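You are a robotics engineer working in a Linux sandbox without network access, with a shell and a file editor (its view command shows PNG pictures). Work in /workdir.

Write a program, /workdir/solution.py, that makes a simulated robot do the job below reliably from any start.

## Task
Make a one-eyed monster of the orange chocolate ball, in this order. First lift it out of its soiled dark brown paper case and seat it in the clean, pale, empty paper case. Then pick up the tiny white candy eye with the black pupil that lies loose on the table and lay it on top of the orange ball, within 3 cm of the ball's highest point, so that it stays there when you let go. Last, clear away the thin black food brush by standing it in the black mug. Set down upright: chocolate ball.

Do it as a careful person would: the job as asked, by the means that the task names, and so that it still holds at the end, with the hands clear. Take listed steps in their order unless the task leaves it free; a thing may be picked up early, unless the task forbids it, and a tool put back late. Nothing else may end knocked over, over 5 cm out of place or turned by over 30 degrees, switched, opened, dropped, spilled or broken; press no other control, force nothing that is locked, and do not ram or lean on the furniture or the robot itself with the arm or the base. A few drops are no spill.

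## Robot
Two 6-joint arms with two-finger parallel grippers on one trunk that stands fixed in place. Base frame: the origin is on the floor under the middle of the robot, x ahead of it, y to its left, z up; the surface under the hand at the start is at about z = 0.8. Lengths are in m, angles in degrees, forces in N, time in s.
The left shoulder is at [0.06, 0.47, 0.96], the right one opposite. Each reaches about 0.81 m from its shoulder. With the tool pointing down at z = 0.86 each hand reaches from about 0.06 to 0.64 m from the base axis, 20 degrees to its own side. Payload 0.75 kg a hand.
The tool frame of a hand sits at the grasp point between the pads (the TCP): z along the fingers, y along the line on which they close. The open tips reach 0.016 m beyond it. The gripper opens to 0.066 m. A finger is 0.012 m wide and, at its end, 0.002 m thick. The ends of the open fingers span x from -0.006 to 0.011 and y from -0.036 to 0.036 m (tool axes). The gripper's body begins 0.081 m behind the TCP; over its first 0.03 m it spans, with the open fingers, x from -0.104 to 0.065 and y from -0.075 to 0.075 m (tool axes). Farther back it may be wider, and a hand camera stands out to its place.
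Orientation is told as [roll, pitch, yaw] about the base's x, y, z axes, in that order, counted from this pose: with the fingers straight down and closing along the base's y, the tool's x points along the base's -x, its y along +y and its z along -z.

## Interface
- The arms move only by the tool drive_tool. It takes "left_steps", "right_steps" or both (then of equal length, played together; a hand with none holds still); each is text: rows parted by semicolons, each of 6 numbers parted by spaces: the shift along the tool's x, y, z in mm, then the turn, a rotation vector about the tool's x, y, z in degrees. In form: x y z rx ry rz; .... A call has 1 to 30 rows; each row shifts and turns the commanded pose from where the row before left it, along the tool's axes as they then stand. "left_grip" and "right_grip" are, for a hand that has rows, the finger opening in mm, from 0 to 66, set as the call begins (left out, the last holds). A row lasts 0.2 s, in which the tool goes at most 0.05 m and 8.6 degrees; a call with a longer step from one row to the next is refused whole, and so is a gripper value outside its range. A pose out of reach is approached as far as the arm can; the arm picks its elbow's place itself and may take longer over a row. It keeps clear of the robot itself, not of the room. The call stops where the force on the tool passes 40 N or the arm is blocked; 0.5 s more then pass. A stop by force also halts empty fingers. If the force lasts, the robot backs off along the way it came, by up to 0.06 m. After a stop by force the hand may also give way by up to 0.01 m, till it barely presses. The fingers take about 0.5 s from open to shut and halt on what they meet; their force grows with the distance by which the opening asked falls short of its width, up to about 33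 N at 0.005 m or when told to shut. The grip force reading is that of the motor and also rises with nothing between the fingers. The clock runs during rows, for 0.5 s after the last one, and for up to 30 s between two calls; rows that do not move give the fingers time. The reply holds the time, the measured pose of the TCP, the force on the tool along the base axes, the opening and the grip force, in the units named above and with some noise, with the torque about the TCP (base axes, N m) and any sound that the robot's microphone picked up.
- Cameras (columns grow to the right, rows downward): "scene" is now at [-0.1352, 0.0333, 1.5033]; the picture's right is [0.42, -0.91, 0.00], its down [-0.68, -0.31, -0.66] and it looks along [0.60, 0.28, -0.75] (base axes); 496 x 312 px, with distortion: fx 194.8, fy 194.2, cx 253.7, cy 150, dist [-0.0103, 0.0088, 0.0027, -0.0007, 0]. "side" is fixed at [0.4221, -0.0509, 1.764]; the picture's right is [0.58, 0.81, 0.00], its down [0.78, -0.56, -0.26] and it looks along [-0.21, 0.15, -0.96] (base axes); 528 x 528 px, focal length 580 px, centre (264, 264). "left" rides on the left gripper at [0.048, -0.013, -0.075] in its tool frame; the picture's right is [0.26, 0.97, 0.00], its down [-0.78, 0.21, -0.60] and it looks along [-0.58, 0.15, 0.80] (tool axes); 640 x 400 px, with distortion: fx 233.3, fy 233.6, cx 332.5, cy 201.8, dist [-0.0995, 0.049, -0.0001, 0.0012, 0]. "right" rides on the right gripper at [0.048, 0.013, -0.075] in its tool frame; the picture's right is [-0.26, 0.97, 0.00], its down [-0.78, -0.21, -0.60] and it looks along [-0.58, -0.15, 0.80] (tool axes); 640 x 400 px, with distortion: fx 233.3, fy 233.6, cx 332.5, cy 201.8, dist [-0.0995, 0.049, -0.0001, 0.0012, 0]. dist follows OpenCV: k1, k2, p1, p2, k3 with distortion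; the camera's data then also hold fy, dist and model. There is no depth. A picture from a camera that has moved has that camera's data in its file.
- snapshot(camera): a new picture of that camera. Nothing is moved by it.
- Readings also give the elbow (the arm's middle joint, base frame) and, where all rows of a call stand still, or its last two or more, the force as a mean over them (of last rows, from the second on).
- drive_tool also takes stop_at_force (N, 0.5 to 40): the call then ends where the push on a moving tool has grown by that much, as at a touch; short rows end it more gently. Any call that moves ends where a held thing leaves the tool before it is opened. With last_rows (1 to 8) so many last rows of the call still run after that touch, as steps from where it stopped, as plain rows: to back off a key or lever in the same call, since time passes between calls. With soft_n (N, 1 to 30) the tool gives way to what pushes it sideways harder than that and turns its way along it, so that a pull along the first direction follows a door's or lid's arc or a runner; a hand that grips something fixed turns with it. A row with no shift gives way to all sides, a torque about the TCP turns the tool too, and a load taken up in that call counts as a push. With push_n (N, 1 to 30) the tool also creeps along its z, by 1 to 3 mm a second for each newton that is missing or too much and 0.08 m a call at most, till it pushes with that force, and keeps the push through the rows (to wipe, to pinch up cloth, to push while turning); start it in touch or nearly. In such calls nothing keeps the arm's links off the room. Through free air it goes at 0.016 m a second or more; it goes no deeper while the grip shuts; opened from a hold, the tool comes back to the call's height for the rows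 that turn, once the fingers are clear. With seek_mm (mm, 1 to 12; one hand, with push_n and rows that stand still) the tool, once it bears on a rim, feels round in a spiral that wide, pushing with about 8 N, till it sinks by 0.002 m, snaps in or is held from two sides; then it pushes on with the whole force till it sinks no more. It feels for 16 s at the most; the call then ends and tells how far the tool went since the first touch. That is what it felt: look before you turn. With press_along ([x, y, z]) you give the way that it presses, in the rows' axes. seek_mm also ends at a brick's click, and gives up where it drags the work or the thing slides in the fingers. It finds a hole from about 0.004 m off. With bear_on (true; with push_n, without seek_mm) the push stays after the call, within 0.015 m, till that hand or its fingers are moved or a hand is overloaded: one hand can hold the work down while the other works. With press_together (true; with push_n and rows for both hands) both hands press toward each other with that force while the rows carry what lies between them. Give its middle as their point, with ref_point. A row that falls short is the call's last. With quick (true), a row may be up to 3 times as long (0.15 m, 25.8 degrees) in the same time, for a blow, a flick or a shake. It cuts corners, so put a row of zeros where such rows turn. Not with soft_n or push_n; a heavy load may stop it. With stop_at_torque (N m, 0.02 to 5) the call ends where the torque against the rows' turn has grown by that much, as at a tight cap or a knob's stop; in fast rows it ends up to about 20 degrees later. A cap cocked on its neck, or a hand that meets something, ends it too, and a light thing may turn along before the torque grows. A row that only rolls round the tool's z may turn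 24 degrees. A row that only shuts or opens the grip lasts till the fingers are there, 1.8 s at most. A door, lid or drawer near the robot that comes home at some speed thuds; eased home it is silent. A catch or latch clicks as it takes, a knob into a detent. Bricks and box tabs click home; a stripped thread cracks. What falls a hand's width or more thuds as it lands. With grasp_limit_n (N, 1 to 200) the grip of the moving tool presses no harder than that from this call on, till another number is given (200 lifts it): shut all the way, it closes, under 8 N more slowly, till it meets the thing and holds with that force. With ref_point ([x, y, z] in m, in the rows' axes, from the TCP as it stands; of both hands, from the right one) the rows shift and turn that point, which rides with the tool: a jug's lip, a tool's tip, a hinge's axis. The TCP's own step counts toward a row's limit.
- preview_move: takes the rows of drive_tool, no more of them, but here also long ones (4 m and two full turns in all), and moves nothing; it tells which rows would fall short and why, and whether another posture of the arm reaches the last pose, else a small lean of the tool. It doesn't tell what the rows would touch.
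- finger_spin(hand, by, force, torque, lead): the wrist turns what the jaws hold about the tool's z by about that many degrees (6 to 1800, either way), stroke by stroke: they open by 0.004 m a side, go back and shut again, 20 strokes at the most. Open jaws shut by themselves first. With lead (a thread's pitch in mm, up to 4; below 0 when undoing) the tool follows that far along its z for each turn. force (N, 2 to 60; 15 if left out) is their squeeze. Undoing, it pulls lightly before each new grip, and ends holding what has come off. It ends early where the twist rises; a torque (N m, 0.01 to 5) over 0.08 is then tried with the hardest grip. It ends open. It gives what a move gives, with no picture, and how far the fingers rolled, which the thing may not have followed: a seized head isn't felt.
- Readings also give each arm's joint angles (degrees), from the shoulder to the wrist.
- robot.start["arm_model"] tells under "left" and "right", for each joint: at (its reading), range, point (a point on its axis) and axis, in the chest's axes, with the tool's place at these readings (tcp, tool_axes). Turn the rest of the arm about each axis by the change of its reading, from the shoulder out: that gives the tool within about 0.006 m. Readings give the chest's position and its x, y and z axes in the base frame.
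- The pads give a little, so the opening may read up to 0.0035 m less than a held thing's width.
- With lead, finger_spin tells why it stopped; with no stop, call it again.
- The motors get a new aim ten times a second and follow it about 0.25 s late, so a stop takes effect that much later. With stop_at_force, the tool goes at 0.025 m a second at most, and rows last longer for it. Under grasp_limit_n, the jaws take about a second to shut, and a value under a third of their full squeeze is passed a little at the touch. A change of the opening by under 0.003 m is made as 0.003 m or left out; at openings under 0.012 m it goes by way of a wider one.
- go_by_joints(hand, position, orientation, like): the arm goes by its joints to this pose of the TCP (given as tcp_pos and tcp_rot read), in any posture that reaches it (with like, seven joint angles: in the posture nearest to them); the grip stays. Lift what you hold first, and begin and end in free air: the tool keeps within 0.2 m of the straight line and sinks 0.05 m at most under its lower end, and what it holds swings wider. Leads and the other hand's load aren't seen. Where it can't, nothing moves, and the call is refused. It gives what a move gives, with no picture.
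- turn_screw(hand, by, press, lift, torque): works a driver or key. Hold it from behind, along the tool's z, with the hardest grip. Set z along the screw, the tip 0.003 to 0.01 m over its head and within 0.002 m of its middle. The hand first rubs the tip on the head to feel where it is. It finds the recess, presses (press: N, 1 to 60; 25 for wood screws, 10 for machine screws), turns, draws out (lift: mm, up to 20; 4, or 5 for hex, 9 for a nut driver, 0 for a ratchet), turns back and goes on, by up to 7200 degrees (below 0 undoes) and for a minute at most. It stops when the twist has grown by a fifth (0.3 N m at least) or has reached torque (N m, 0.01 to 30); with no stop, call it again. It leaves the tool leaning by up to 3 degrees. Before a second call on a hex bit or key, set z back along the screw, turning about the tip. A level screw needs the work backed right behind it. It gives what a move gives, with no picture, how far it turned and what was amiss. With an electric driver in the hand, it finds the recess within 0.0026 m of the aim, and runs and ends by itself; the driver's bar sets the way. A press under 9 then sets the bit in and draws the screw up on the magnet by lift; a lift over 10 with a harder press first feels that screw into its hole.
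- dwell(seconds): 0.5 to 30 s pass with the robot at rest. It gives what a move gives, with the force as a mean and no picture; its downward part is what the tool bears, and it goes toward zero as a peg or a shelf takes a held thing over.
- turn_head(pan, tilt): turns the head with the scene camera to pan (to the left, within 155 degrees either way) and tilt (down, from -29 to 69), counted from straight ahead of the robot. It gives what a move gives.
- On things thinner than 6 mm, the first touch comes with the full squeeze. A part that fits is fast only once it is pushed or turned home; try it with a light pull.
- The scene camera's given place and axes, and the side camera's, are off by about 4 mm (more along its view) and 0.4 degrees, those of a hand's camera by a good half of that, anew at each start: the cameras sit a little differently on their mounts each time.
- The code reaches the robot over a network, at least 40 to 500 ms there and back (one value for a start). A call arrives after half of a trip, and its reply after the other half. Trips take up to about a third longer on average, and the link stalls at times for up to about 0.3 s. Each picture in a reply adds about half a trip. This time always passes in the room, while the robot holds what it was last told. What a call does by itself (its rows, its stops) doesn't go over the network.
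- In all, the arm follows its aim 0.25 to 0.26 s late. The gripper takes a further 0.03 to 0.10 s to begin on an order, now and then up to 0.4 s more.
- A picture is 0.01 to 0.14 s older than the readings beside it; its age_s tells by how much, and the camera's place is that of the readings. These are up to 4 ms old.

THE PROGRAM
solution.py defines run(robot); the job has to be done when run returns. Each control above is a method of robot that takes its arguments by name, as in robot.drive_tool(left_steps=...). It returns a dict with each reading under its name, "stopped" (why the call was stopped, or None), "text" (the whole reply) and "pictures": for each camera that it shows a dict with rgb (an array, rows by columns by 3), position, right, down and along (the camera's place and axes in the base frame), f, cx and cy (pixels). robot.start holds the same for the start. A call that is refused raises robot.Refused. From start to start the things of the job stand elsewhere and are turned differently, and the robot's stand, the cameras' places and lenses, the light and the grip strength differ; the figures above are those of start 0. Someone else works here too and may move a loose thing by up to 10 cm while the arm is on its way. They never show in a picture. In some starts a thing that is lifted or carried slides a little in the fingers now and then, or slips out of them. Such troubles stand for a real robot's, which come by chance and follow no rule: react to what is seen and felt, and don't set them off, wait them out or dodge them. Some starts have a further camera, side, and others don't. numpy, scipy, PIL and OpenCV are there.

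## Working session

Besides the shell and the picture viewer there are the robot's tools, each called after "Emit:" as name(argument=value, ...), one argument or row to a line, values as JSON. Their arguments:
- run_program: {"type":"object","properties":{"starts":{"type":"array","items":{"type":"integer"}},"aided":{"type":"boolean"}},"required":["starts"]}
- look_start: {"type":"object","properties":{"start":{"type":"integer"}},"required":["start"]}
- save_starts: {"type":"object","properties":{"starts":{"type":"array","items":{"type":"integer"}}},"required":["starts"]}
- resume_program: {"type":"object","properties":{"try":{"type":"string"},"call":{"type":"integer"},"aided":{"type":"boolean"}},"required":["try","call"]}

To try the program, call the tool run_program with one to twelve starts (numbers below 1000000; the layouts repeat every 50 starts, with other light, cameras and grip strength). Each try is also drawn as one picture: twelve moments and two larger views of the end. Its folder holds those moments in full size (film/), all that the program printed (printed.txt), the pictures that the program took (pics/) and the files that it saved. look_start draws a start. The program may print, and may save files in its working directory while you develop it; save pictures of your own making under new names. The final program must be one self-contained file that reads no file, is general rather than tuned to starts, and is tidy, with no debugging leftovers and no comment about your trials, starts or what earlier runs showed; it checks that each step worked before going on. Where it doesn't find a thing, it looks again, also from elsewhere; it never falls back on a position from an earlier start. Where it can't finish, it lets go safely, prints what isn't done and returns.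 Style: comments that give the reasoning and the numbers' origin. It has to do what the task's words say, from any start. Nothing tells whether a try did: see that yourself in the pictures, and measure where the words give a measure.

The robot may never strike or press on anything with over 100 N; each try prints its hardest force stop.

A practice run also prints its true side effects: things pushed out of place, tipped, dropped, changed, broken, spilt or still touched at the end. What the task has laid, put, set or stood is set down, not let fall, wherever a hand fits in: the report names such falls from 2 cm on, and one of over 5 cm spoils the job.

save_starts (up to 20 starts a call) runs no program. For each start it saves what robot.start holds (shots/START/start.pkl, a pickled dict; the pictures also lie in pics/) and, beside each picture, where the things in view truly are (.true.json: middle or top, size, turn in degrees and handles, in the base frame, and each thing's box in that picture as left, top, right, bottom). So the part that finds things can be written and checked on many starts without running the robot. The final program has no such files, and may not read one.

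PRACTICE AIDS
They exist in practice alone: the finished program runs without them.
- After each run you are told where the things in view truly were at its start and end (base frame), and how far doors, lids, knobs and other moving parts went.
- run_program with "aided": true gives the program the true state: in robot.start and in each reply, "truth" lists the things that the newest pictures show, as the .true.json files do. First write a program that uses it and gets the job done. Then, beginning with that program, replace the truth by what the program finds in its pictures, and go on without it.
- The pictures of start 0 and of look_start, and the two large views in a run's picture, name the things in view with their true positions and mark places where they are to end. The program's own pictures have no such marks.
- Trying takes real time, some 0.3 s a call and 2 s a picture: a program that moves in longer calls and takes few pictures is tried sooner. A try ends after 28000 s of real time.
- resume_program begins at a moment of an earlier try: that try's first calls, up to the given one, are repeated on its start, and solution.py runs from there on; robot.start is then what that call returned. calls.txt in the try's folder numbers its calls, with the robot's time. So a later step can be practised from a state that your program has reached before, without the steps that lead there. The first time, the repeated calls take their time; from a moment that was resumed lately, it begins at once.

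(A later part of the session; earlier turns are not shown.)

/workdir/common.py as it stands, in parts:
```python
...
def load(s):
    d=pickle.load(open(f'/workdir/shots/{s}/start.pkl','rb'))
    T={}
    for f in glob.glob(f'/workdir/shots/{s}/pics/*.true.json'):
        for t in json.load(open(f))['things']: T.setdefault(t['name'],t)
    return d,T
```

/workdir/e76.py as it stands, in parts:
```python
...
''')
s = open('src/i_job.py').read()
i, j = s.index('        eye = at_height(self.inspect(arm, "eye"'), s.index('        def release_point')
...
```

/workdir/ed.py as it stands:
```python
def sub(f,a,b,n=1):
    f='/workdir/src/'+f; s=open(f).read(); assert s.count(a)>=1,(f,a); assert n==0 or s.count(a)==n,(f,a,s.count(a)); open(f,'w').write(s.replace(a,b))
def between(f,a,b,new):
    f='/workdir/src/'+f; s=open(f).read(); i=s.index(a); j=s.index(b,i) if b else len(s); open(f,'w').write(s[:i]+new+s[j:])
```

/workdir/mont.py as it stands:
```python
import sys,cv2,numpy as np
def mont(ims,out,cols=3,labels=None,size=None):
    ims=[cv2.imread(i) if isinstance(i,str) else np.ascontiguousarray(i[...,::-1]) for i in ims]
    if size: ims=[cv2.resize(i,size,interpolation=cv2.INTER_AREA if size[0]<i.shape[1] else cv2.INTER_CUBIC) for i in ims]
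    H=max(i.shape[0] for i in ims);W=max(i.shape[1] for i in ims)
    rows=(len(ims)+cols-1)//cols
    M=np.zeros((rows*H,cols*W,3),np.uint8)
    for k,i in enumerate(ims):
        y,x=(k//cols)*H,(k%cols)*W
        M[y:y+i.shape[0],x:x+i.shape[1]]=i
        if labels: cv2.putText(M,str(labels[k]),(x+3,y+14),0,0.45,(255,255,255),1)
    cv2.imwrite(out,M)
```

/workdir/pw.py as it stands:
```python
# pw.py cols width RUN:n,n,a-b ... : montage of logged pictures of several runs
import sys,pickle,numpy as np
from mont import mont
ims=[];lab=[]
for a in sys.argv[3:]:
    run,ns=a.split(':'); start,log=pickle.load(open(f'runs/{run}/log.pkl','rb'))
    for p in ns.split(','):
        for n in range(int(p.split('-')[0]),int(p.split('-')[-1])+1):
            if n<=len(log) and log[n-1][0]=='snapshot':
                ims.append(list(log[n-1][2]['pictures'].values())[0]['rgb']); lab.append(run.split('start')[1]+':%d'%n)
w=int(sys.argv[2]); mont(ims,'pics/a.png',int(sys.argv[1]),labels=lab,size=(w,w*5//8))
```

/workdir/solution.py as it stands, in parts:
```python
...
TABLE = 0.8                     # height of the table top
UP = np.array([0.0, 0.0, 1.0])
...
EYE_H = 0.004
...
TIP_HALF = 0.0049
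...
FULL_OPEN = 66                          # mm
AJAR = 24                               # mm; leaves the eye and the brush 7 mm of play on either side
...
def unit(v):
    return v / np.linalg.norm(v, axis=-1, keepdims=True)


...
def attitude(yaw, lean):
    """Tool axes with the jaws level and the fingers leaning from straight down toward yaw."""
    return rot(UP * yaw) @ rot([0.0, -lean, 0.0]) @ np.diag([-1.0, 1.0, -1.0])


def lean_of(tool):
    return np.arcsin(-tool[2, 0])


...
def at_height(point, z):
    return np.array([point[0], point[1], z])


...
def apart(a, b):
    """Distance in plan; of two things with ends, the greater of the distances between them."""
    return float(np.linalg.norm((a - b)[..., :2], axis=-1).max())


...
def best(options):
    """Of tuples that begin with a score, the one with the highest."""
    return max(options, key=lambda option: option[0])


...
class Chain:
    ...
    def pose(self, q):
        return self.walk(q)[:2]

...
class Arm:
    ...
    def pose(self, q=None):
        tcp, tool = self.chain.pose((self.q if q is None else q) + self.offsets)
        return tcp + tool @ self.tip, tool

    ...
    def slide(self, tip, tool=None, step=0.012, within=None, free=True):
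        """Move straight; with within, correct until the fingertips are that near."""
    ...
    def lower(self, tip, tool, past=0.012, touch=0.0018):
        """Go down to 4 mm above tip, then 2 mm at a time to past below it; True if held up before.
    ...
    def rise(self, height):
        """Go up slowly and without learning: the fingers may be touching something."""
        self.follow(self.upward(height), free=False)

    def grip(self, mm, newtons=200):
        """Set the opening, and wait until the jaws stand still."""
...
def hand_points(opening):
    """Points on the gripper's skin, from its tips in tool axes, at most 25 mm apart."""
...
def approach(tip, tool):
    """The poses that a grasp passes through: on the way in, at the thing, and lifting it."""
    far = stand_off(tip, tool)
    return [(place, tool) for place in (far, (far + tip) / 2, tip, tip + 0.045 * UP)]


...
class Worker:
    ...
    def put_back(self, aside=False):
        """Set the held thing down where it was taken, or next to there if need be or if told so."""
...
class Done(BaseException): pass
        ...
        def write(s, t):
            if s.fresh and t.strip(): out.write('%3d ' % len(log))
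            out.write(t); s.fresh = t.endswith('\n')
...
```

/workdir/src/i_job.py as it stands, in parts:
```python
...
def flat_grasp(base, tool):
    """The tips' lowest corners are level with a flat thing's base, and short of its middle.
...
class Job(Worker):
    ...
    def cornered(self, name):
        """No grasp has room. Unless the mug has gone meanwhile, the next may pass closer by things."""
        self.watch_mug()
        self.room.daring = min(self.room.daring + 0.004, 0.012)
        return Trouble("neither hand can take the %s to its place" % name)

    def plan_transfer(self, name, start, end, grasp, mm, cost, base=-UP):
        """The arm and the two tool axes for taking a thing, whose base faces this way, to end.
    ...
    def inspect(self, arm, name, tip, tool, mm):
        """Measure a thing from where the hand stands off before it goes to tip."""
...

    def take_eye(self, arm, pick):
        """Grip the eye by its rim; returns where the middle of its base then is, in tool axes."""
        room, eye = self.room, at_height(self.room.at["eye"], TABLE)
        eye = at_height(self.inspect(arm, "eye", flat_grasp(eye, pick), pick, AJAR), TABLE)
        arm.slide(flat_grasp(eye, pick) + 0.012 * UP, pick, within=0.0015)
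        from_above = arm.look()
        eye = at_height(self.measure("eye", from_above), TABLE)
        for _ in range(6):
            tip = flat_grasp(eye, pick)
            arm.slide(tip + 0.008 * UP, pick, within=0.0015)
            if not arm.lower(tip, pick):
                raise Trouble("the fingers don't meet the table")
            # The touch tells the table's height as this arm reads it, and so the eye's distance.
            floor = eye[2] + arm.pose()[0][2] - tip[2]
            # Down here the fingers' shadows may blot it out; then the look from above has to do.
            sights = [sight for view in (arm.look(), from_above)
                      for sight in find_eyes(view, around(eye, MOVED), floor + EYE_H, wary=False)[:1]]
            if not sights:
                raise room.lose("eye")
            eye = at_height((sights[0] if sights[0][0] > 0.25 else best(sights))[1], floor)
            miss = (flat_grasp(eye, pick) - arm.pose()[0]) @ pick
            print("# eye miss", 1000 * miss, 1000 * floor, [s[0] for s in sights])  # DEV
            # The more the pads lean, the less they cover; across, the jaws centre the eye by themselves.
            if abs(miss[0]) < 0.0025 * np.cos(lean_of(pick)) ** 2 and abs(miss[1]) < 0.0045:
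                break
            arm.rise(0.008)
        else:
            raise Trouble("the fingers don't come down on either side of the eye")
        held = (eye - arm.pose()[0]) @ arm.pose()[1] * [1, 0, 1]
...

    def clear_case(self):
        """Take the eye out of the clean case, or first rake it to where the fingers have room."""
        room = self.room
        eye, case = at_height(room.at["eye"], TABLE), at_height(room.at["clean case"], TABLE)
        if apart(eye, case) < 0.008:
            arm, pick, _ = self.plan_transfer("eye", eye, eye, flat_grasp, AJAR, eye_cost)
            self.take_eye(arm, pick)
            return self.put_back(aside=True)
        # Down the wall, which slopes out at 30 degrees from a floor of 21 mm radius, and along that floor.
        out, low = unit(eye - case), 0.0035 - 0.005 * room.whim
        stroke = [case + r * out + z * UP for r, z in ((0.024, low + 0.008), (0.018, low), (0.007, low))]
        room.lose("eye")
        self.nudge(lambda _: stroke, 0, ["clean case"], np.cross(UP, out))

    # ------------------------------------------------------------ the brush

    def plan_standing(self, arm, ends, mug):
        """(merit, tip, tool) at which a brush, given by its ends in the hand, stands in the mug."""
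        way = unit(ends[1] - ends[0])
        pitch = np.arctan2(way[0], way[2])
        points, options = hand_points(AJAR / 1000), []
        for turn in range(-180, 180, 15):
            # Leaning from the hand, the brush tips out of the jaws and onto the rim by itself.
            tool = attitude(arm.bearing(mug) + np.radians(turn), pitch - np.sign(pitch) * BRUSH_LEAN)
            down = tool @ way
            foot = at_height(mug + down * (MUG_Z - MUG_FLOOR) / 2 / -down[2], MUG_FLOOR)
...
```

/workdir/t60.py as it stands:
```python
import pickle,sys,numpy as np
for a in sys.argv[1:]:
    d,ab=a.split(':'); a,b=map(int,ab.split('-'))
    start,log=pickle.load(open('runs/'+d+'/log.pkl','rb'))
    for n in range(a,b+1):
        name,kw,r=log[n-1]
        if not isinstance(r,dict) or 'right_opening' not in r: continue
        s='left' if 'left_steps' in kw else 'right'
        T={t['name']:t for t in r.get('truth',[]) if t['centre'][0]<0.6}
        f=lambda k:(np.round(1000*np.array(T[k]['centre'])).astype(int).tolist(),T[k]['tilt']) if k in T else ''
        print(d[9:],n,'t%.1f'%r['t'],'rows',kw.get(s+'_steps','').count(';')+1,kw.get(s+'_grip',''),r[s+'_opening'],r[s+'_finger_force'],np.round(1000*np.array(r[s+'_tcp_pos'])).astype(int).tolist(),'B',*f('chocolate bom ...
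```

```bash
cd /workdir && cp -r src /tmp/src_e76 && cat > e77.py <<'EOF'
from ed import *
sub('i_job.py', '''    def take_eye(self, arm, pick):
        """Grip the eye by its rim; returns where the middle of its base then is, in tool axes."""
        room, eye = self.room, at_height(self.room.at["eye"], TABLE)
        eye = at_height(self.inspect(arm, "eye", flat_grasp(eye, pick), pick, AJAR), TABLE)
        arm.slide(flat_grasp(eye, pick) + 0.012 * UP, pick, within=0.0015)
''', '''    def take_eye(self, arm, pick, grasp=flat_grasp, mm=AJAR):
        """Grip the eye by its rim; returns where the middle of its base then is, in tool axes."""
        room, eye = self.room, at_height(self.room.at["eye"], TABLE)
        eye = at_height(self.inspect(arm, "eye", grasp(eye, pick), pick, mm), TABLE)
        arm.slide(grasp(eye, pick) + 0.012 * UP, pick, within=0.0015)
''')
sub('i_job.py', '''            tip = flat_grasp(eye, pick)
            arm.slide(tip + 0.008''', '''            tip = grasp(eye, pick)
            arm.slide(tip + 0.008''')
sub('i_job.py', "miss = (flat_grasp(eye, pick) - arm.pose()[0]) @ pick", "miss = (grasp(eye, pick) - arm.pose()[0]) @ pick")
s=open('src/i_job.py').read()
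a=s.index('    def clear_case(self):'); b=s.index('    # ------------------------------------------------------------ the brush')
s=s[:a]+'''    def clear_case(self):
        """Take the eye out of the clean case, where it comes to lie at the foot of the wall.

        With the jaws set along the wall and 18 mm open, the pads get 2 mm past the eye's middle.
        """
        room, options = self.room, []
        eye, out = at_height(room.at["eye"], TABLE), at_height(room.at["eye"] - room.at["clean case"], 0)

        def grasp(base, _):
            return base - (TIP_HALF - 0.002) * unit(out)

        # Facing the wall (1), the hand's camera has the better view.
        for arm, facing, turn in itertools.product(self.arms, (1, -1), (0, -15, 15)):
            yaw = np.arctan2(*facing * out[1::-1]) + np.radians(turn)
            tool = attitude(yaw, np.radians(4 * facing))
            merit = room.merit(arm, approach(grasp(eye, tool), tool), hand_points(0.018), ("clean case", "eye"))
            options.append((merit + 0.3 * facing - abs(turn) / 50, arm, tool))
        merit, arm, pick = best(options)
        print("# plan fish", merit, arm.side, pick[:, 0] @ unit(out))  # DEV
        if merit < -5:
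            raise self.cornered("eye")
        self.take_eye(arm, pick, grasp, 18)
        self.put_back(aside=True)

'''+s[b:]
open('src/i_job.py','w').write(s)
EOF
python e77.py && ./dev.sh 048_start31 257 && grep -n "^RESUME" solution.py; grep -n "^256\|^257\|^258" runs/048_start31/calls.txt | cut -c1-100
```

```text
2194:RESUME = ('048_start31', 257)
256:256 561.6 s drive_tool
257:257 561.7 s snapshot
258:258 565.0 s drive_tool
```

Emit:
resume_program(
  try="048_start31",
  call=257,
  aided=true,
)

```text
start 31: the program ran to its end; ended at 1212 s after 362 calls; force stops 0; side effects: none; picture: runs/049_start31/film.png
truly, at the start (base frame, m): chocolate bomb middle [0.43, -0.14, 0.833], turned -90.0 degrees; paper case middle [0.408, 0.101, 0.814], turned 28.0 degrees; candy eye middle [0.461, -0.073, 0.802], turned 107.0 degrees; food brush middle [0.315, 0.003, 0.803], turned 177.0 degrees; mug middle [0.392, 0.231, 0.847], turned -177.0 degrees; soiled paper case middle [0.43, -0.14, 0.814], turned -90.0 degrees
truly, at the end (base frame, m): chocolate bomb middle [0.392, 0.12, 0.833], turned -11.0 degrees; paper case middle [0.394, 0.12, 0.814], turned 29.0 degrees; food brush middle [0.315, 0.003, 0.803], turned 177.0 degrees; mug middle [0.393, 0.231, 0.847], turned -178.0 degrees; soiled paper case middle [0.439, -0.172, 0.814], turned -78.0 degrees; round piping nozzle middle [0.522, -0.444, 0.814], turned -4.0 degrees; round-tip piping bag middle [0.519, -0.538, 0.82]; candle remote middle [0.58, 0.52, 0.807], turned -90.0 degrees; grass piping nozzle middle [0.601, -0.444, 0.814], turned -177.0 degrees; sponge middle [0.545, 0.67, 0.816]; right table drawer middle [0.471, -0.32, 0.683], slid to 0.0 (shut 0.0,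 open 0.36); grass-tip piping bag middle [0.602, -0.538, 0.821]; left table drawer middle [0.471, 0.32, 0.683], slid to 0.0 (shut 0.0, open 0.36)
truly, parts that move: left table drawer slides from 0 (shut) to 360 (open) mm: 0 at the start, 0 to 0 on the way, 0 at the end; right table drawer slides from 0 (shut) to 360 (open) mm: 0 at the start, 0 to 0 on the way, 0 at the end; string lights switch slides from -12 (shut) to 0 (open) mm: -0 at the start, -0 to -0 on the way, -0 at the end; dial turns from 0 (shut) to 355 (open) degrees: 0 at the start, 0 to 0 on the way, 0 at the end; remote off button slides from 0 (shut) to 2 (open) mm: -0 at the start, -0 to -0 on the way, -0 at the end; remote on button slides from 0 (shut) to 2 (open) mm: -0 at the start, -0 to -0 on the way, -0 at the end
 88 Trouble: the right arm was stopped: stopped in row 16 (right hand): the held thing left the tool; the commanded pose is now the measured one
219 Giving up: the eye is nowhere to be seen
258 Trouble: neither hand can take the eye to its place
291 Trouble: the eye isn't where it was
324 Trouble: the eye isn't where it was
353 Trouble: the eye isn't where it was
393 Trouble: the eye isn't where it was
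416 Trouble: the eye isn't where it was
438 Trouble: the eye isn't where it was
460 Trouble: the eye isn't where it was
615 Giving up: the eye is nowhere to be seen
618 Not done: laying the eye on the ball; standing the brush in the mug
```

```bash
cd /workdir && awk '$1>=257 && $1<=356' runs/049_start31/out.txt | cut -c1-130 | grep -v 'mug\|blots \[\]' | head -80; python t60.py 049_start31:262-325 | cut -c1-130
```

```text
257 # sight clean case [array([2.  , 0.32, 0.  ])]
257 # in case 0.59672445 [ 18.2   0.6 -24. ]
257 # plan fish -8.7 right -0.9975640502598242
258 Trouble: neither hand can take the eye to its place
263 # sight clean case [array([ 0.14, -0.11,  0.  ])]
263 # in case 0.65923816 [ 18.2   0.6 -24. ]
263 # plan fish -0.3973571264222681 left -0.9975640502598242
266 # sight eye [array([ 0.2,  0.2, -1. ])]
270 # sight eye [array([1. , 0.2, 0. ])]
274 # touch [ 1.12 -1.98  7.05] 2.0
275 # touch [ 1.02 -1.98  7.05] 4.0
276 # touch [ 1.13 -2.    7.06] 6.0
278 # eye miss [ 4.9   0.76 -0.34] 807.1538107584562 [np.float32(0.48631066), np.float32(0.53765446)]
283 # touch [-0.26 -1.4   1.91] 0.0
284 # touch [-0.53 -0.65  0.1 ] 0.0
285 # touch [-0.47 -0.79 -0.54] 1.3594745210648833
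286 # touch [-0.22 -0.95 -0.57] 3.3285025938893895
288 # eye miss [-0.43  0.44  0.03] 806.6769876616194 [np.float32(0.57260174), np.float32(0.57522666)]
289 # grip eye 0.0 19.8
291 Trouble: the eye isn't where it was
296 # sight clean case [array([0.55, 0.53, 0.  ])]
296 # in case 0.6476926 [ 18.2  -0.2 -24. ]
296 # plan fish -0.3353335042995588 left -0.9975640502598243
298 # sight eye [array([ 0.2,  0.2, -1. ])]
302 # sight eye [array([1. , 0.2, 0. ])]
308 # touch [ 0.62 -0.43  6.66] 1.974708355476638
309 # touch [ 0.97 -1.77  6.69] 3.974708355476638
310 # touch [ 1.27 -2.35  7.04] 5.974708355476638
312 # eye miss [ 4.97  1.   -0.35] 807.1428865531318 [np.float32(0.4614967), np.float32(0.4671691)]
317 # touch [-0.58  0.36  1.01] 0.0
318 # touch [-0.   -0.12 -0.4 ] 0.0
319 # touch [ 0.35 -0.24 -0.42] 1.979344649651991
321 # eye miss [ 0.16  0.29 -0.01] 806.7087372697255 [np.float32(0.5976846), np.float32(0.4933801)]
322 # grip eye 0.0 0.0
324 Trouble: the eye isn't where it was
329 # sight clean case [array([ 0.5 , -0.38,  0.  ])]
329 # in case 0.6150929 [ 18.2  -0.2 -24. ]
329 # plan fish -0.3401954021801256 left -0.9975640502598243
331 # sight eye [array([ 0.2,  0.2, -1. ])]
335 # sight eye [array([0.2, 0.2, 0. ])]
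339 # touch [0.19 0.07 6.57] 1.9913273926389623
340 # touch [ 0.21 -1.44  6.85] 3.9913273926389623
341 # touch [ 0.58 -3.    6.87] 5.991327392638962
343 # eye miss [ 4.29  1.56 -0.3 ] 806.9727710525283 [np.float32(0.5864363), np.float32(0.49594885)]
347 # touch [-1.03  0.59 -0.62] 0.0
348 # touch [-0.85  0.18 -0.67] 1.9525018672728027
350 # eye miss [-1.75  0.16  0.12] 806.1156416399486 [np.float32(0.538989), np.float32(0.5128319)]
351 # grip eye 0.0 0.0
353 Trouble: the eye isn't where it was
31 262 t601.8 rows 18  0.066 0.0 [411, 123, 901] B [484, 124, 832] 1 E [417, 124, 803] 180 
31 264 t605.0 rows 12  0.066 0.1 [409, 120, 929] B [484, 124, 832] 1 E [417, 124, 803] 180 
31 265 t606.5 rows 4 18 0.0183 0.0 [408, 120, 930] B [484, 124, 832] 1 E [417, 124, 803] 180 
31 268 t609.8 rows 12  0.0183 0.1 [414, 119, 824] B [484, 124, 832] 1 E [417, 124, 803] 180 
31 269 t611.2 rows 4  0.0183 0.0 [417, 119, 827] B [484, 124, 832] 1 E [417, 124, 803] 180 
31 271 t612.7 rows 4  0.0183 0.0 [416, 119, 822] B [484, 124, 832] 1 E [417, 124, 803] 180 
31 272 t614.0 rows 4  0.0183 0.0 [416, 119, 824] B [484, 124, 832] 1 E [417, 124, 803] 180 
31 273 t615.4 rows 4  0.0183 0.1 [418, 118, 823] B [484, 124, 832] 1 E [417, 124, 803] 180 
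31 274 t616.6 rows 3  0.0183 0.1 [418, 117, 823] B [484, 124, 832] 1 E [417, 124, 803] 180 
31 275 t617.7 rows 3  0.0183 0.0 [418, 117, 823] B [484, 124, 832] 1 E [417, 124, 803] 180 
31 276 t618.9 rows 3  0.0183 0.1 [418, 117, 823] B [484, 124, 832] 1 E [417, 124, 803] 180 
31 277 t619.8 rows 2  0.0183 0.1 [418, 117, 823] B [484, 124, 832] 1 E [417, 124, 803] 180 
31 279 t621.5 rows 5  0.0183 0.1 [418, 116, 832] B [484, 124, 832] 1 E [417, 124, 803] 180 
31 280 t622.8 rows 4  0.0183 0.1 [411, 118, 829] B [484, 124, 832] 1 E [417, 124, 803] 180 
31 281 t624.2 rows 4  0.0183 0.1 [412, 117, 831] B [484, 124, 832] 1 E [417, 124, 803] 180 
31 282 t625.7 rows 5  0.0183 0.1 [413, 117, 827] B [484, 124, 832] 1 E [417, 124, 803] 180 
31 283 t626.9 rows 3  0.0183 0.1 [413, 116, 825] B [484, 124, 832] 1 E [417, 124, 803] 180 
31 284 t628.1 rows 3  0.0183 0.1 [413, 117, 823] B [484, 124, 832] 1 E [417, 124, 803] 180 
31 285 t629.2 rows 3  0.0183 0.0 [413, 117, 822] B [484, 124, 832] 1 E [417, 124, 803] 180 
31 286 t630.4 rows 3  0.0183 0.1 [413, 116, 822] B [484, 124, 832] 1 E [417, 124, 803] 180 
31 287 t631.3 rows 2  0.0183 0.1 [413, 116, 823] B [484, 124, 832] 1 E [417, 124, 803] 180 
31 289 t633.4 rows 4 0 0.0 19.8 [412, 117, 822] B [484, 124, 832] 1 E [417, 124, 803] 180 
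31 290 t634.9 rows 4 18 0.018 0.0 [412, 117, 822] B [484, 124, 832] 1 E [417, 124, 803] 180 
31 291 t637.7 rows 11  0.018 0.1 [413, 116, 869] B [484, 124, 832] 1 E [417, 124, 803] 180 
31 292 t638.4 rows 1  0.0 19.4 [302, -357, 1061] B [484, 124, 832] 1 E [417, 124, 803] 180 
31 293 t643.0 rows 20  0.018 0.0 [308, 454, 1068] B [484, 124, 832] 1 E [417, 124, 803] 180 
31 294 t643.8 rows 1  0.0 19.1 [302, -357, 1061] B [484, 124, 832] 1 E [417, 124, 803] 180 
31 295 t648.0 rows 18  0.018 0.1 [414, 123, 900] B [484, 124, 832] 1 E [417, 124, 803] 180 
31 297 t651.1 rows 12  0.018 0.0 [410, 119, 931] B [484, 124, 832] 1 E [417, 124, 803] 180 
31 300 t654.4 rows 12  0.018 0.1 [414, 118, 828] B [484, 124, 832] 1 E [417, 124, 803] 180 
31 301 t655.8 rows 4  0.018 0.0 [416, 119, 828] B [484, 124, 832] 1 E [417, 124, 803] 180 
31 303 t657.3 rows 4  0.018 0.0 [419, 118, 823] B [484, 124, 832] 1 E [417, 124, 803] 180 
31 304 t658.6 rows 4  0.018 0.1 [419, 118, 825] B [484, 124, 832] 1 E [418, 124, 803] 180 
31 305 t660.0 rows 4  0.018 0.1 [418, 120, 823] B [484, 124, 832] 1 E [418, 124, 803] 180 
31 306 t661.3 rows 4  0.018 0.1 [417, 119, 823] B [484, 124, 832] 1 E [418, 124, 803] 180 
31 307 t662.7 rows 4  0.018 0.1 [418, 119, 822] B [484, 124, 832] 1 E [418, 124, 803] 180 
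31 308 t663.9 rows 3  0.018 0.1 [418, 118, 822] B [484, 124, 832] 1 E [418, 124, 803] 180 
31 309 t665.0 rows 3  0.018 0.0 [418, 117, 823] B [484, 124, 832] 1 E [418, 124, 803] 180 
31 310 t666.2 rows 3  0.018 0.1 [418, 116, 823] B [484, 124, 832] 1 E [418, 124, 803] 180 
31 311 t667.1 rows 2  0.018 0.1 [418, 116, 823] B [484, 124, 832] 1 E [418, 124, 803] 180 
31 313 t668.8 rows 5  0.018 0.0 [419, 115, 831] B [484, 124, 832] 1 E [418, 124, 803] 180 
31 314 t670.1 rows 4  0.018 0.1 [415, 116, 830] B [484, 124, 832] 1 E [418, 124, 803] 180 
31 315 t671.5 rows 4  0.018 0.1 [414, 117, 831] B [484, 124, 832] 1 E [418, 124, 803] 180 
31 316 t672.8 rows 4  0.018 0.0 [413, 117, 827] B [484, 124, 832] 1 E [418, 124, 803] 180 
31 317 t674.0 rows 3  0.018 0.0 [413, 118, 824] B [484, 124, 832] 1 E [418, 124, 803] 180 
31 318 t675.1 rows 3  0.018 0.1 [414, 117, 822] B [484, 124, 832] 1 E [418, 124, 803] 180 
31 319 t676.3 rows 3  0.018 0.1 [414, 117, 822] B [484, 124, 832] 1 E [418, 124, 803] 180 
31 320 t677.3 rows 2  0.018 0.1 [414, 117, 822] B [484, 124, 832] 1 E [418, 124, 803] 180 
31 322 t679.3 rows 4 0 0.0 0.0 [414, 117, 822] B [484, 124, 832] 1 E [418, 124, 803] 180 
31 323 t680.9 rows 4 18 0.018 0.1 [414, 117, 822] B [484, 124, 832] 1 E [418, 124, 803] 180 
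31 324 t683.6 rows 11  0.018 0.0 [415, 117, 870] B [484, 124, 832] 1 E [418, 124, 803] 180 
31 325 t684.4 rows 1  0.0 19.3 [303, -357, 1061] B [484, 124, 832] 1 E [418, 124, 803] 180 
```

```bash
cd /workdir && python pw.py 3 640 049_start31:263,270,278,288,296,321 && python - <<'EOF'
import pickle
start,log=pickle.load(open('/workdir/runs/049_start31/log.pkl','rb'))
for n in (263,278,288,321):
    print([ (t['name'],t['centre'],t.get('size'),t['tilt']) for t in log[n-1][2]['truth'] if t['name'] in('paper case','candy eye')])
start,log=pickle.load(open('/workdir/runs/047_start31/log.pkl','rb'))
for n in (136,146,156,168,181,192,203,213,226):
    print([ (t['name'],t['centre'],t['tilt']) for t in log[n-1][2]['truth'] if t['name'] in('paper case','candy eye')])
EOF
```

```text
[('paper case', [0.398, 0.124, 0.814], [0.079, 0.079, 0.029], 0), ('candy eye', [0.417, 0.124, 0.803], [0.011, 0.01, 0.004], 180)]
[('paper case', [0.398, 0.124, 0.814], [0.079, 0.079, 0.029], 0), ('candy eye', [0.417, 0.124, 0.803], [0.011, 0.01, 0.004], 180)]
[('paper case', [0.398, 0.124, 0.814], [0.079, 0.079, 0.029], 0), ('candy eye', [0.417, 0.124, 0.803], [0.011, 0.01, 0.004], 180)]
[('paper case', [0.399, 0.124, 0.814], [0.079, 0.079, 0.029], 0), ('candy eye', [0.418, 0.124, 0.803], [0.011, 0.01, 0.004], 180)]
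[('paper case', [0.408, 0.101, 0.814], 0), ('candy eye', [0.427, 0.1, 0.803], 180)]
[('paper case', [0.402, 0.1, 0.814], 0), ('candy eye', [0.42, 0.099, 0.803], 180)]
[('paper case', [0.402, 0.1, 0.814], 0), ('candy eye', [0.421, 0.097, 0.803], 180)]
[('paper case', [0.392, 0.099, 0.814], 0), ('candy eye', [0.409, 0.097, 0.803], 180)]
[('paper case', [0.385, 0.101, 0.814], 0), ('candy eye', [0.401, 0.097, 0.803], 180)]
[('paper case', [0.374, 0.102, 0.814], 0), ('candy eye', [0.389, 0.098, 0.803], 180)]
[('paper case', [0.366, 0.104, 0.814], 0), ('candy eye', [0.381, 0.1, 0.803], 180)]
[('paper case', [0.365, 0.104, 0.814], 0), ('candy eye', [0.367, 0.099, 0.803], 180)]
[('paper case', [0.366, 0.103, 0.814], 0), ('candy eye', [0.368, 0.098, 0.803], 180)]
```

View /workdir/pics/a.png

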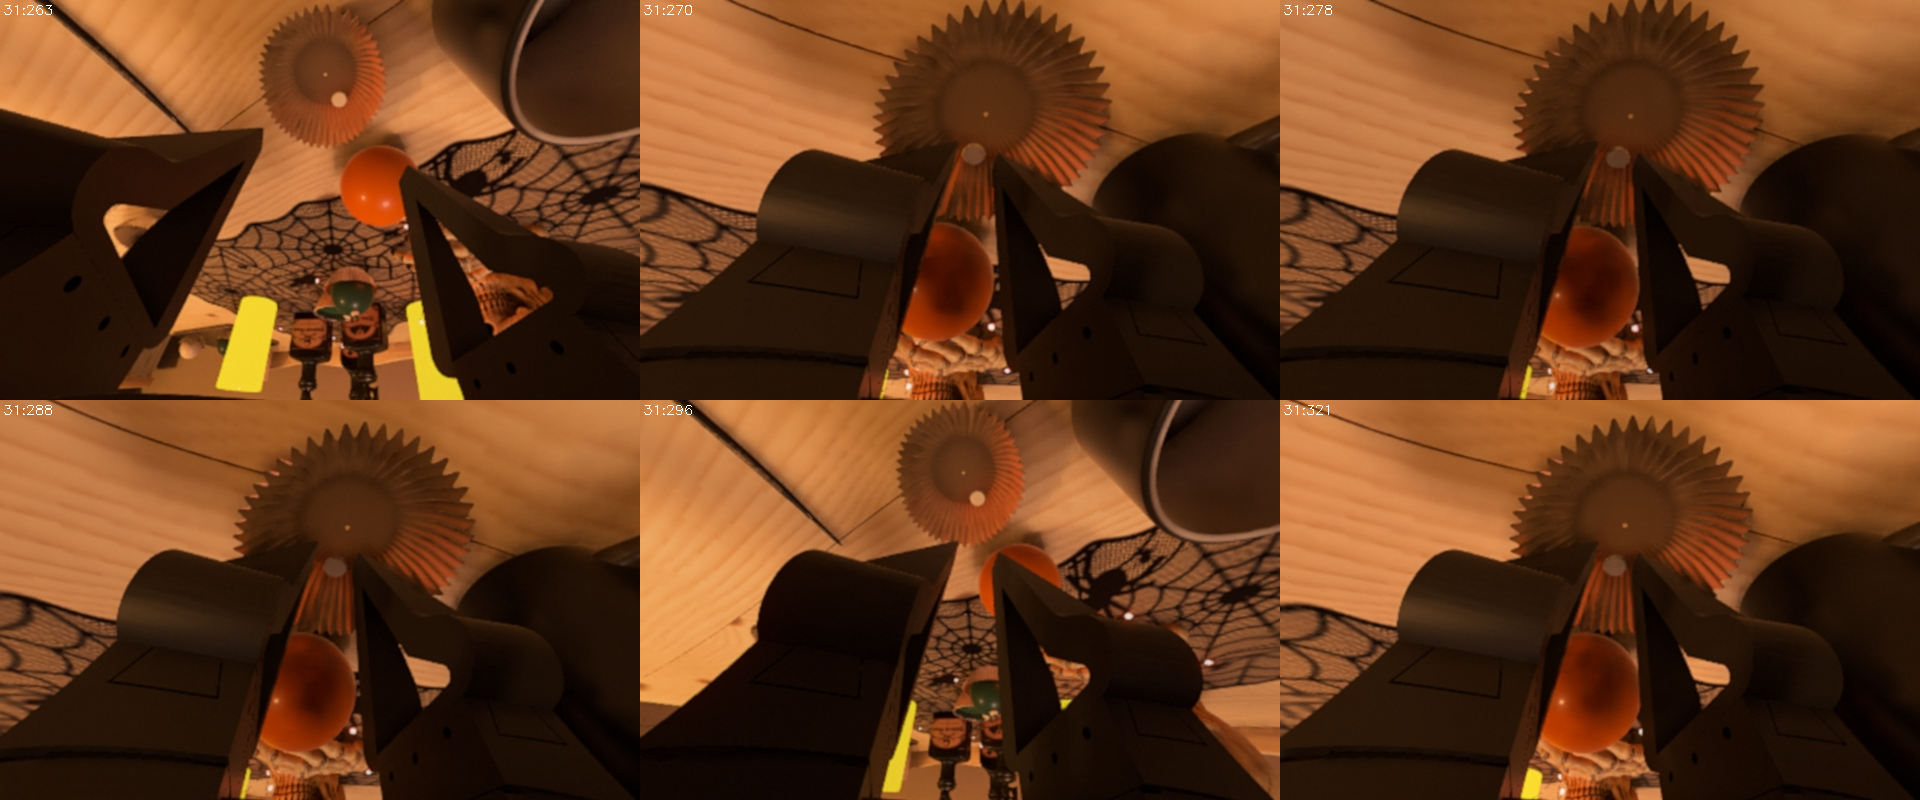

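```bash
cd /workdir && cp /tmp/src_e76/i_job.py src/i_job.py && cat > e78.py <<'EOF'
from ed import *
s=open('src/i_job.py').read()
a=s.index('    def clear_case(self):'); b=s.index('    # ------------------------------------------------------------ the brush')
s=s[:a]+'''    def clear_case(self):
        """Take the eye out of the clean case, or first drag it to where the fingers have room."""
        room, options = self.room, []
        eye, case = at_height(room.at["eye"], TABLE), at_height(room.at["clean case"], TABLE)
        if apart(eye, case) < 0.008:
            arm, pick, _ = self.plan_transfer("eye", eye, eye, flat_grasp, AJAR, eye_cost)
            self.take_eye(arm, pick)
            return self.put_back(aside=True)
        # One fingertip bears on the eye, and the other is outside the far wall. As the jaws narrow
        # to 42 mm the case can't follow, so the eye slides to within 5 mm of its middle.
        out = unit(eye - case)
        for arm, turn, lean in itertools.product(self.arms, (90, -90, 75, -75, 105, -105), (0, 10, 20)):
            tool = attitude(np.arctan2(out[1], out[0]) + np.radians(turn), np.radians(lean))
            tip = eye + EYE_H * UP - 0.0345 * np.sign(tool[:, 1] @ out) * tool[:, 1]
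            merit = room.merit(arm, approach(tip, tool), hand_points(0.066), ("clean case", "eye"))
            options.append((merit - lean / 50 - abs(abs(turn) - 90) / 50, arm, tip, tool))
        merit, arm, tip, tool = best(options)
        print("# plan drag", merit, arm.side, np.degrees(lean_of(tool)))  # DEV
        if merit < -5:
            raise self.cornered("eye")
        tip = tip + at_height(self.inspect(arm, "clean case", tip, tool, FULL_OPEN) - case, 0)
        arm.slide(tip + 0.008 * UP, tool, within=0.0015)
        arm.lower(tip, tool, touch=0.003)
        arm.grip(42, 8)
        arm.rise(0.045)

'''+s[b:]
open('src/i_job.py','w').write(s)
EOF
python e78.py && ./dev.sh 048_start31 257 && grep -n "^RESUME" solution.py
```

```text
2196:RESUME = ('048_start31', 257)
```

Emit:
resume_program(
  try="048_start31",
  call=257,
  aided=true,
)

```text
start 31: the program ran to its end; ended at 1202 s after 316 calls; force stops 0; side effects: none; picture: runs/050_start31/film.png
truly, at the start (base frame, m): chocolate bomb middle [0.43, -0.14, 0.833], turned -90.0 degrees; paper case middle [0.408, 0.101, 0.814], turned 28.0 degrees; candy eye middle [0.461, -0.073, 0.802], turned 107.0 degrees; food brush middle [0.315, 0.003, 0.803], turned 177.0 degrees; mug middle [0.392, 0.231, 0.847], turned -177.0 degrees; soiled paper case middle [0.43, -0.14, 0.814], turned -90.0 degrees
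truly, at the end (base frame, m): chocolate bomb middle [0.38, 0.106, 0.833], turned -33.0 degrees; paper case middle [0.381, 0.108, 0.814], turned 38.0 degrees; candy eye middle [0.371, 0.071, 0.805], turned 104.0 degrees; food brush middle [0.315, 0.003, 0.803], turned 177.0 degrees; mug middle [0.392, 0.231, 0.847], turned -177.0 degrees; soiled paper case middle [0.441, -0.177, 0.814], turned -77.0 degrees; round piping nozzle middle [0.522, -0.444, 0.814], turned -4.0 degrees; round-tip piping bag middle [0.519, -0.538, 0.82]; candle remote middle [0.58, 0.52, 0.807], turned -90.0 degrees; grass piping nozzle middle [0.601, -0.444, 0.814], turned -177.0 degrees; sponge middle [0.545, 0.67, 0.816]; right table drawer middle [0.471, -0.32, 0.683], slid to 0.0 (shut 0.0, open 0.36); grass-tip piping bag middle [0.602, -0.538, 0.821]; left table drawer middle [0.471, 0.32, 0.683], slid to 0.0 (shut 0.0, open 0.36)
truly, parts that move: left table drawer slides from 0 (shut) to 360 (open) mm: 0 at the start, 0 to 0 on the way, 0 at the end; right table drawer slides from 0 (shut) to 360 (open) mm: 0 at the start, 0 to 0 on the way, 0 at the end; remote off button slides from 0 (shut) to 2 (open) mm: -0 at the start, -0 to -0 on the way, -0 at the end; remote on button slides from 0 (shut) to 2 (open) mm: -0 at the start, -0 to -0 on the way, -0 at the end; string lights switch slides from -12 (shut) to 0 (open) mm: -0 at the start, -0 to -0 on the way, -0 at the end; dial turns from 0 (shut) to 355 (open) degrees: 0 at the start, 0 to 0 on the way, 0 at the end
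 88 Trouble: the right arm was stopped: stopped in row 16 (right hand): the held thing left the tool; the commanded pose is now the measured one
219 Giving up: the eye is nowhere to be seen
395 Trouble: the eye isn't where it was
415 Trouble: the eye isn't where it was
569 Giving up: the eye is nowhere to be seen
572 Not done: laying the eye on the ball; standing the brush in the mug
```

```bash
cd /workdir && awk '$1>=257 && $1<=420' runs/050_start31/out.txt | cut -c1-130 | grep -v 'mug\|blots \[\]\|touch' | head -60; python t60.py 050_start31:258-300 | cut -c1-130
```

```text
257 # sight clean case [array([2.  , 0.32, 0.  ])]
257 # in case 0.59672445 [ 18.2   0.6 -24. ]
257 # plan drag 0.8 left 9.999999999999998
259 # sight clean case [array([-0.84, -1.76,  0.  ])]
271 # sight clean case [array([-0.32,  0.85,  0.  ])]
271 # in case 0.65568435 [ 17.4   3.  -24. ]
271 # plan drag 0.8 left 9.999999999999998
274 # sight clean case [array([-0.55, -0.49,  0.  ])]
289 # sight clean case [array([-2.58,  0.38,  0.  ])]
289 # in case 0.6746366 [  9.4  -1.8 -24. ]
289 # plan drag 0.8285103259969495 left 10.0
292 # sight clean case [array([-1.91, -2.22,  0.  ])]
304 # sight clean case [array([-8.62,  3.51,  0.  ])]
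304 # in case 0.67023766 [  9.4  -1.  -24. ]
304 # plan drag 0.8900781984596964 left 10.0
307 # sight clean case [array([-0.99, -0.48,  0.  ])]
321 # sight clean case [array([-5.79, -0.97,  0.  ])]
321 # in case 0.61095464 [  7.   -0.2 -24. ]
321 # plan eye left 20.0 0.7447958345248241 20 0
324 # sight eye [array([ 0.2,  0.2, -1. ])]
328 # sight eye [array([ 0.2, -0.6,  0. ])]
335 # eye miss [ 1.24 -1.12 -0.45] 800.9859991520402 [np.float32(0.3004411), np.float32(0.5882412)]
337 # grip eye 0.0096 8.5
350 # sight clean case [array([ 2.25, -1.76,  0.  ])]
352 # sight clean case [array([-1.27, -1.96,  0.  ])]
354 # sight clean case [array([1.86, 0.23, 0.  ])]
357 # sight clean case [array([0.9 , 0.68, 0.  ])]
357 # plan ball left 10.0 0.8412802448803351 10 0
360 # sight clean case [array([-2.2 , -1.01,  0.  ])]
363 # sight ball [array([0.15, 0.64, 0.45]), array([0.14, 0.64, 0.45]), array([0.15, 0.63, 0.44])]
366 # sight ball [array([-0.74,  0.56,  1.61]), array([-0.74,  0.55,  1.62]), array([-0.74,  0.56,  1.62])]
369 # miss [-1.04 -2.14 -2.18]
371 # grip ball 0.0621 14.5
373 # in hand [ 0.07 -0.08 -8.31] 0.0621 0.5583333333333333
373 # pleats 0.6109921258870312 [0.5 1.2 0. ]
375 # in hand [ 0.28  0.21 -8.34] 0.0621 0.5916666666666667
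381 # in hand [ 7.83  0.44 43.08] 0.066 0.825
383 # sight ball [array([ 0.2 , -0.71,  0.49]), array([ 0.2 , -0.71,  0.5 ]), array([ 0.2 , -0.71,  0.51])]
383 # seated 0.5986942055173965 [ 0.5   1.2  -4.49] 0.8334883740268558
383 # plan eye left 10.0 0.8887263141100659 10 0
386 # sight ball [array([-0.31, -0.02, -0.42]), array([-0.31, -0.02, -0.41]), array([-0.3 , -0.02, -0.42])]
389 # sight ball [array([0.23, 0.16, 0.01]), array([0.22, 0.16, 0.02]), array([0.22, 0.16, 0.02])]
391 # sight eye [array([0.2, 0.2, 0. ])]
395 # sight eye []
395 Trouble: the eye isn't where it was
401 # search eye [np.float32(0.20082977), array([337.8,  45.8, 804. ])]
403 # plan eye left 10.0 0.8772802448803387 10 0
405 # sight ball [array([-0.13,  0.1 , -0.16]), array([-0.13,  0.1 , -0.17]), array([-0.13,  0.1 , -0.16])]
408 # sight ball [array([ 0.05, -0.29,  0.05]), array([ 0.05, -0.29,  0.05]), array([ 0.05, -0.29,  0.06])]
410 # sight eye [array([-0.6, -0.6,  0. ])]
415 # sight eye []
415 Trouble: the eye isn't where it was
31 258 t597.0 rows 24  0.066 0.1 [386, 99, 932] B [484, 124, 832] 1 E [417, 124, 803] 180 
31 261 t600.4 rows 12  0.066 0.1 [382, 117, 830] B [484, 124, 832] 1 E [417, 124, 803] 180 
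31 262 t601.8 rows 4  0.066 0.1 [383, 118, 828] B [484, 124, 832] 1 E [417, 124, 803] 180 
31 263 t603.2 rows 4  0.066 0.2 [382, 118, 823] B [484, 124, 832] 1 E [417, 124, 803] 180 
31 264 t604.3 rows 3  0.066 0.0 [382, 117, 821] B [484, 124, 832] 1 E [417, 125, 803] 178 
31 265 t605.5 rows 3  0.0657 0.1 [383, 117, 821] B [484, 124, 832] 1 E [417, 124, 804] 171 
31 266 t606.6 rows 3  0.0654 0.1 [383, 116, 821] B [484, 124, 832] 1 E [417, 124, 804] 171 
31 267 t607.6 rows 2  0.0657 0.0 [383, 116, 821] B [484, 124, 832] 1 E [417, 124, 804] 171 
31 268 t610.3 rows 4 42 0.0417 0.0 [382, 117, 818] B [484, 124, 832] 1 E [414, 126, 803] 180 
31 269 t613.1 rows 11  0.0417 0.1 [382, 117, 866] B [484, 124, 832] 1 E [414, 126, 803] 180 
31 270 t619.1 rows 27  0.0417 0.0 [412, 121, 904] B [484, 124, 832] 1 E [414, 126, 803] 180 
31 272 t624.9 rows 25  0.0417 0.0 [387, 98, 929] B [484, 124, 832] 1 E [414, 126, 803] 180 
31 273 t626.4 rows 4 66 0.0657 0.0 [387, 98, 929] B [484, 124, 832] 1 E [414, 126, 803] 180 
31 276 t629.7 rows 12  0.0657 0.1 [381, 116, 825] B [484, 124, 832] 1 E [414, 126, 803] 180 
31 277 t631.0 rows 4  0.0657 0.0 [382, 116, 830] B [484, 124, 832] 1 E [414, 126, 803] 180 
31 278 t632.5 rows 4  0.0657 0.0 [382, 116, 828] B [484, 124, 832] 1 E [414, 126, 803] 180 
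31 279 t634.0 rows 5  0.0657 0.1 [383, 115, 824] B [484, 124, 832] 1 E [414, 126, 803] 180 
31 280 t635.2 rows 3  0.0657 0.2 [383, 115, 822] B [484, 124, 832] 1 E [414, 126, 803] 180 
31 281 t636.4 rows 3  0.0657 0.0 [383, 114, 821] B [484, 124, 832] 1 E [414, 126, 804] 171 
31 282 t637.5 rows 3  0.0654 0.1 [384, 113, 820] B [484, 124, 832] 1 E [414, 126, 804] 170 
31 283 t638.7 rows 3  0.0654 0.1 [384, 113, 820] B [484, 124, 832] 1 E [415, 125, 804] 170 
31 284 t639.6 rows 2  0.0654 0.0 [384, 113, 820] B [484, 124, 832] 1 E [415, 125, 804] 170 
31 285 t642.6 rows 4 42 0.0432 4.7 [384, 111, 821] B [484, 124, 832] 1 E [404, 122, 804] 171 
31 286 t643.6 rows 2  0.0429 3.5 [384, 111, 822] B [484, 124, 832] 1 E [404, 122, 805] 171 
31 287 t646.3 rows 11  0.0414 0.0 [385, 110, 868] B [484, 124, 832] 1 E [403, 121, 803] 180 
31 288 t652.3 rows 27  0.0414 0.0 [412, 121, 901] B [484, 124, 832] 1 E [403, 121, 803] 180 
31 290 t657.5 rows 22  0.0414 0.1 [368, 104, 931] B [484, 124, 832] 1 E [403, 121, 803] 180 
31 291 t659.1 rows 4 66 0.0654 0.1 [369, 103, 931] B [484, 124, 832] 1 E [403, 121, 803] 180 
31 294 t662.4 rows 12  0.0654 0.0 [368, 121, 826] B [484, 124, 832] 1 E [403, 121, 803] 180 
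31 295 t663.7 rows 4  0.0654 0.1 [369, 121, 828] B [484, 124, 832] 1 E [403, 121, 803] 180 
31 296 t665.3 rows 5  0.0654 0.1 [370, 121, 824] B [484, 124, 832] 1 E [403, 121, 803] 180 
31 297 t666.4 rows 3  0.0654 0.0 [369, 121, 821] B [484, 124, 832] 1 E [403, 121, 804] 170 
31 298 t667.6 rows 3  0.0654 0.1 [369, 121, 821] B [484, 124, 832] 1 E [403, 121, 804] 171 
31 299 t668.7 rows 3  0.0651 0.0 [370, 120, 821] B [484, 124, 832] 1 E [403, 121, 804] 171 
31 300 t669.7 rows 2  0.0651 0.0 [370, 120, 821] B [484, 124, 832] 1 E [403, 121, 804] 171 
```

```bash
cd /workdir && sed -i 's/# to 42 mm the case can.t follow, so the eye slides to within 5 mm of its middle./# to 34 mm the case can'"'"'t follow, so the eye slides to its middle./; s/arm.grip(42, 8)/arm.grip(34, 8)/' src/i_job.py && python pw.py 3 640 050_start31:391,395,401,410,415,421 && python t60.py 050_start31:338-348 050_start31:411-440 | cut -c1-130 | awk 'NR%2==1'; cat src/f2_eye.py
```

```text
31 338 t736.0 rows 11  0.0096 7.4 [384, 111, 868] B [484, 124, 832] 1 E [384, 122, 849] 179 
31 340 t740.9 rows 12  0.0096 7.5 [338, 34, 830] B [484, 124, 832] 1 E [339, 44, 811] 180 
31 342 t743.2 rows 3  0.0096 7.3 [337, 34, 824] B [484, 124, 832] 1 E [338, 45, 805] 180 
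31 344 t745.5 rows 3  0.0096 7.5 [337, 34, 820] B [484, 124, 832] 1 E [338, 45, 802] 180 
31 346 t747.6 rows 2  0.0096 7.9 [337, 34, 820] B [484, 124, 832] 1 E [338, 45, 802] 180 
31 348 t751.9 rows 11  0.0237 0.0 [338, 34, 869] B E 
31 413 t850.9 rows 4  0.0243 0.0 [337, 34, 830] B E 
31 416 t853.1 rows 1  0.0 18.8 [302, -356, 1062] B E 
31 418 t860.7 rows 21  0.0243 0.0 [306, 455, 1067] B E 
31 420 t865.9 rows 19  0.0243 0.0 [344, 51, 937] B E 
31 425 t871.8 rows 8  0.0243 0.1 [378, 112, 896] B E 
31 430 t877.4 rows 12  0.0243 0.1 [338, 34, 829] B E 
31 432 t880.1 rows 4  0.0243 0.1 [336, 36, 828] B E 
31 435 t883.0 rows 4  0.0243 0.1 [335, 43, 824] B E 
31 437 t885.5 rows 3  0.0243 0.0 [334, 43, 818] B E 
31 439 t887.9 rows 3  0.0243 0.1 [334, 43, 816] B E 
# ---------------------------------------------------------------- finding the eye

def find_dots(view, zone, z, radius, wary):
    """Dark dots of about this radius at height z as (clearness, place), the clearest first.

    A dot is clear if it is much darker than the darkest spot on a ring round it, and, to a wary
    look, that spot little darker than the ring's mean: lines and crossings of the lace fail at this.
    """
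    grid = level_grid(zone, z, radius / 5)
    plan, valid = view.plan(view.grey, grid)
    plan, kernel = blur(plan, 1.2) * valid, ring(8)
    darkest = cv2.erode(plan, kernel, borderValue=0)
    mean = cv2.filter2D(plan, -1, kernel / kernel.sum()) + 1
    clearness = (darkest - plan - wary * (mean - darkest)) / mean
    # A dot has to be 3 px across, and on something light: shadows take away up to two thirds.
    clearness *= valid & (np.linalg.norm(grid - view.place, axis=-1) < view.f * radius / 1.4)
    clearness *= mean > 0.22 * view.wood()
    dots = []
    for r, c in peaks(clearness, 0.14, 10):
        window = np.s_[r - 7:r + 8, c - 7:c + 8]
        weight = np.maximum(darkest[r, c] + plan[r, c] - 2 * plan[window], 0) * disc(7)
        place = np.tensordot(weight, grid[window], 2) / weight.sum()
        # Threads that run outward from the dot count against it.
        dots.append((clearness[r, c] - 3 * wary * view.threads(place, 3.2 * radius), place))
    return sorted((dot for dot in dots if dot[0] > 0.14), key=lambda dot: -dot[0])


def find_backs(view, zone, z, wary):
    """Even, pale discs of the eye's size at height z as (clearness, place), the clearest first."""
    step = 0.0008
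    grid = level_grid(np.add(zone, [-0.011, 0.011, -0.011, 0.011]), z, step)
    rgb, valid = view.plan(view.rgb, grid)
    red, green, blue = np.moveaxis(blur(rgb, 0.8) + 5, -1, 0)
    pale = np.log(green + 2 * blue) - 0.6 * np.log(red)     # sugar has a tenth more of it than wood
    inner, outer, beyond = (np.array([np.roll(pale, -np.round(radius / step * way[:2]).astype(int), (0, 1))
                                      for way in circle(12)]) for radius in (0.0036, 0.007, 0.0104))
    rise = np.clip(inner - outer, -0.1, 0.12)
    # A patch of light on the wood goes on fading beyond the edge, and a highlight is uneven.
    fading, uneven = np.clip(outer - beyond, 0, 0.1).mean(0), np.vstack([inner, pale[None]]).std(0)
    clearness = rise.mean(0) - uneven - (rise.std(0) + fading + uneven) * (1 if wary else 0.3)
    clearness *= cv2.erode(valid.astype(np.uint8), disc(10 if wary else 4), borderValue=0)
    clearness *= in_zone(grid, zone) & (np.linalg.norm(grid - view.place, axis=-1) < 0.3)
    clearness *= red + green > 0.3 * view.wood()
    return [(6 * clearness[r, c], grid[r, c]) for r, c in peaks(clearness * ~orange(rgb), 0.025, 10)]


def find_eyes(view, zone=ZONE, z=TABLE + EYE_H, wary=True):
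    """The eye by its pupil or by its white back, which is faint in this light; the clearest first.

    Where it is known to be, there is no need to be wary, which a finger's shadow would spoil.
    """
    sights = find_dots(view, zone, z, PUPIL_R, wary) + find_backs(view, zone, z, wary)
    return sorted(sights, key=lambda sight: -sight[0])


def find_blots(view, zone=ZONE):
    """Dark blots: knots in the wood, but also an eye on its edge, with its shaded face and shadow."""
    return find_dots(view, zone, TABLE + 0.003, 0.007, False)


def eye_on_ball(view, ball):
    """(clearness, place) of the likeliest eye up to 40 degrees, or 25 mm, from a ball's top.

    Whichever way up it lies, it has a ring of white, with a share of green to red that is higher
    by 0.15 to 0.3 than the orange round it. A highlight is smaller, and adds under 0.1.
    """
    axes = tilts(np.radians(40))
    places, rims = ball + (BALL_R + EYE_H) * axes[..., 2], circle(16) @ axes.transpose(0, 2, 1)
    share = (view.rgb[..., 1] + 5) / (view.rgb[..., 0] + 5)
    white, skin = (view.sample(share, places[:, None] + radius * rims) for radius in (0.0038, 0.009))
    clearness = np.percentile(white, 20, axis=1) - np.percentile(skin, 60, axis=1)
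    facing = (unit(view.place - places) * axes[..., 2]).sum(1) > 0.4
    return best(zip(clearness * facing * view.shows(places), places))
```

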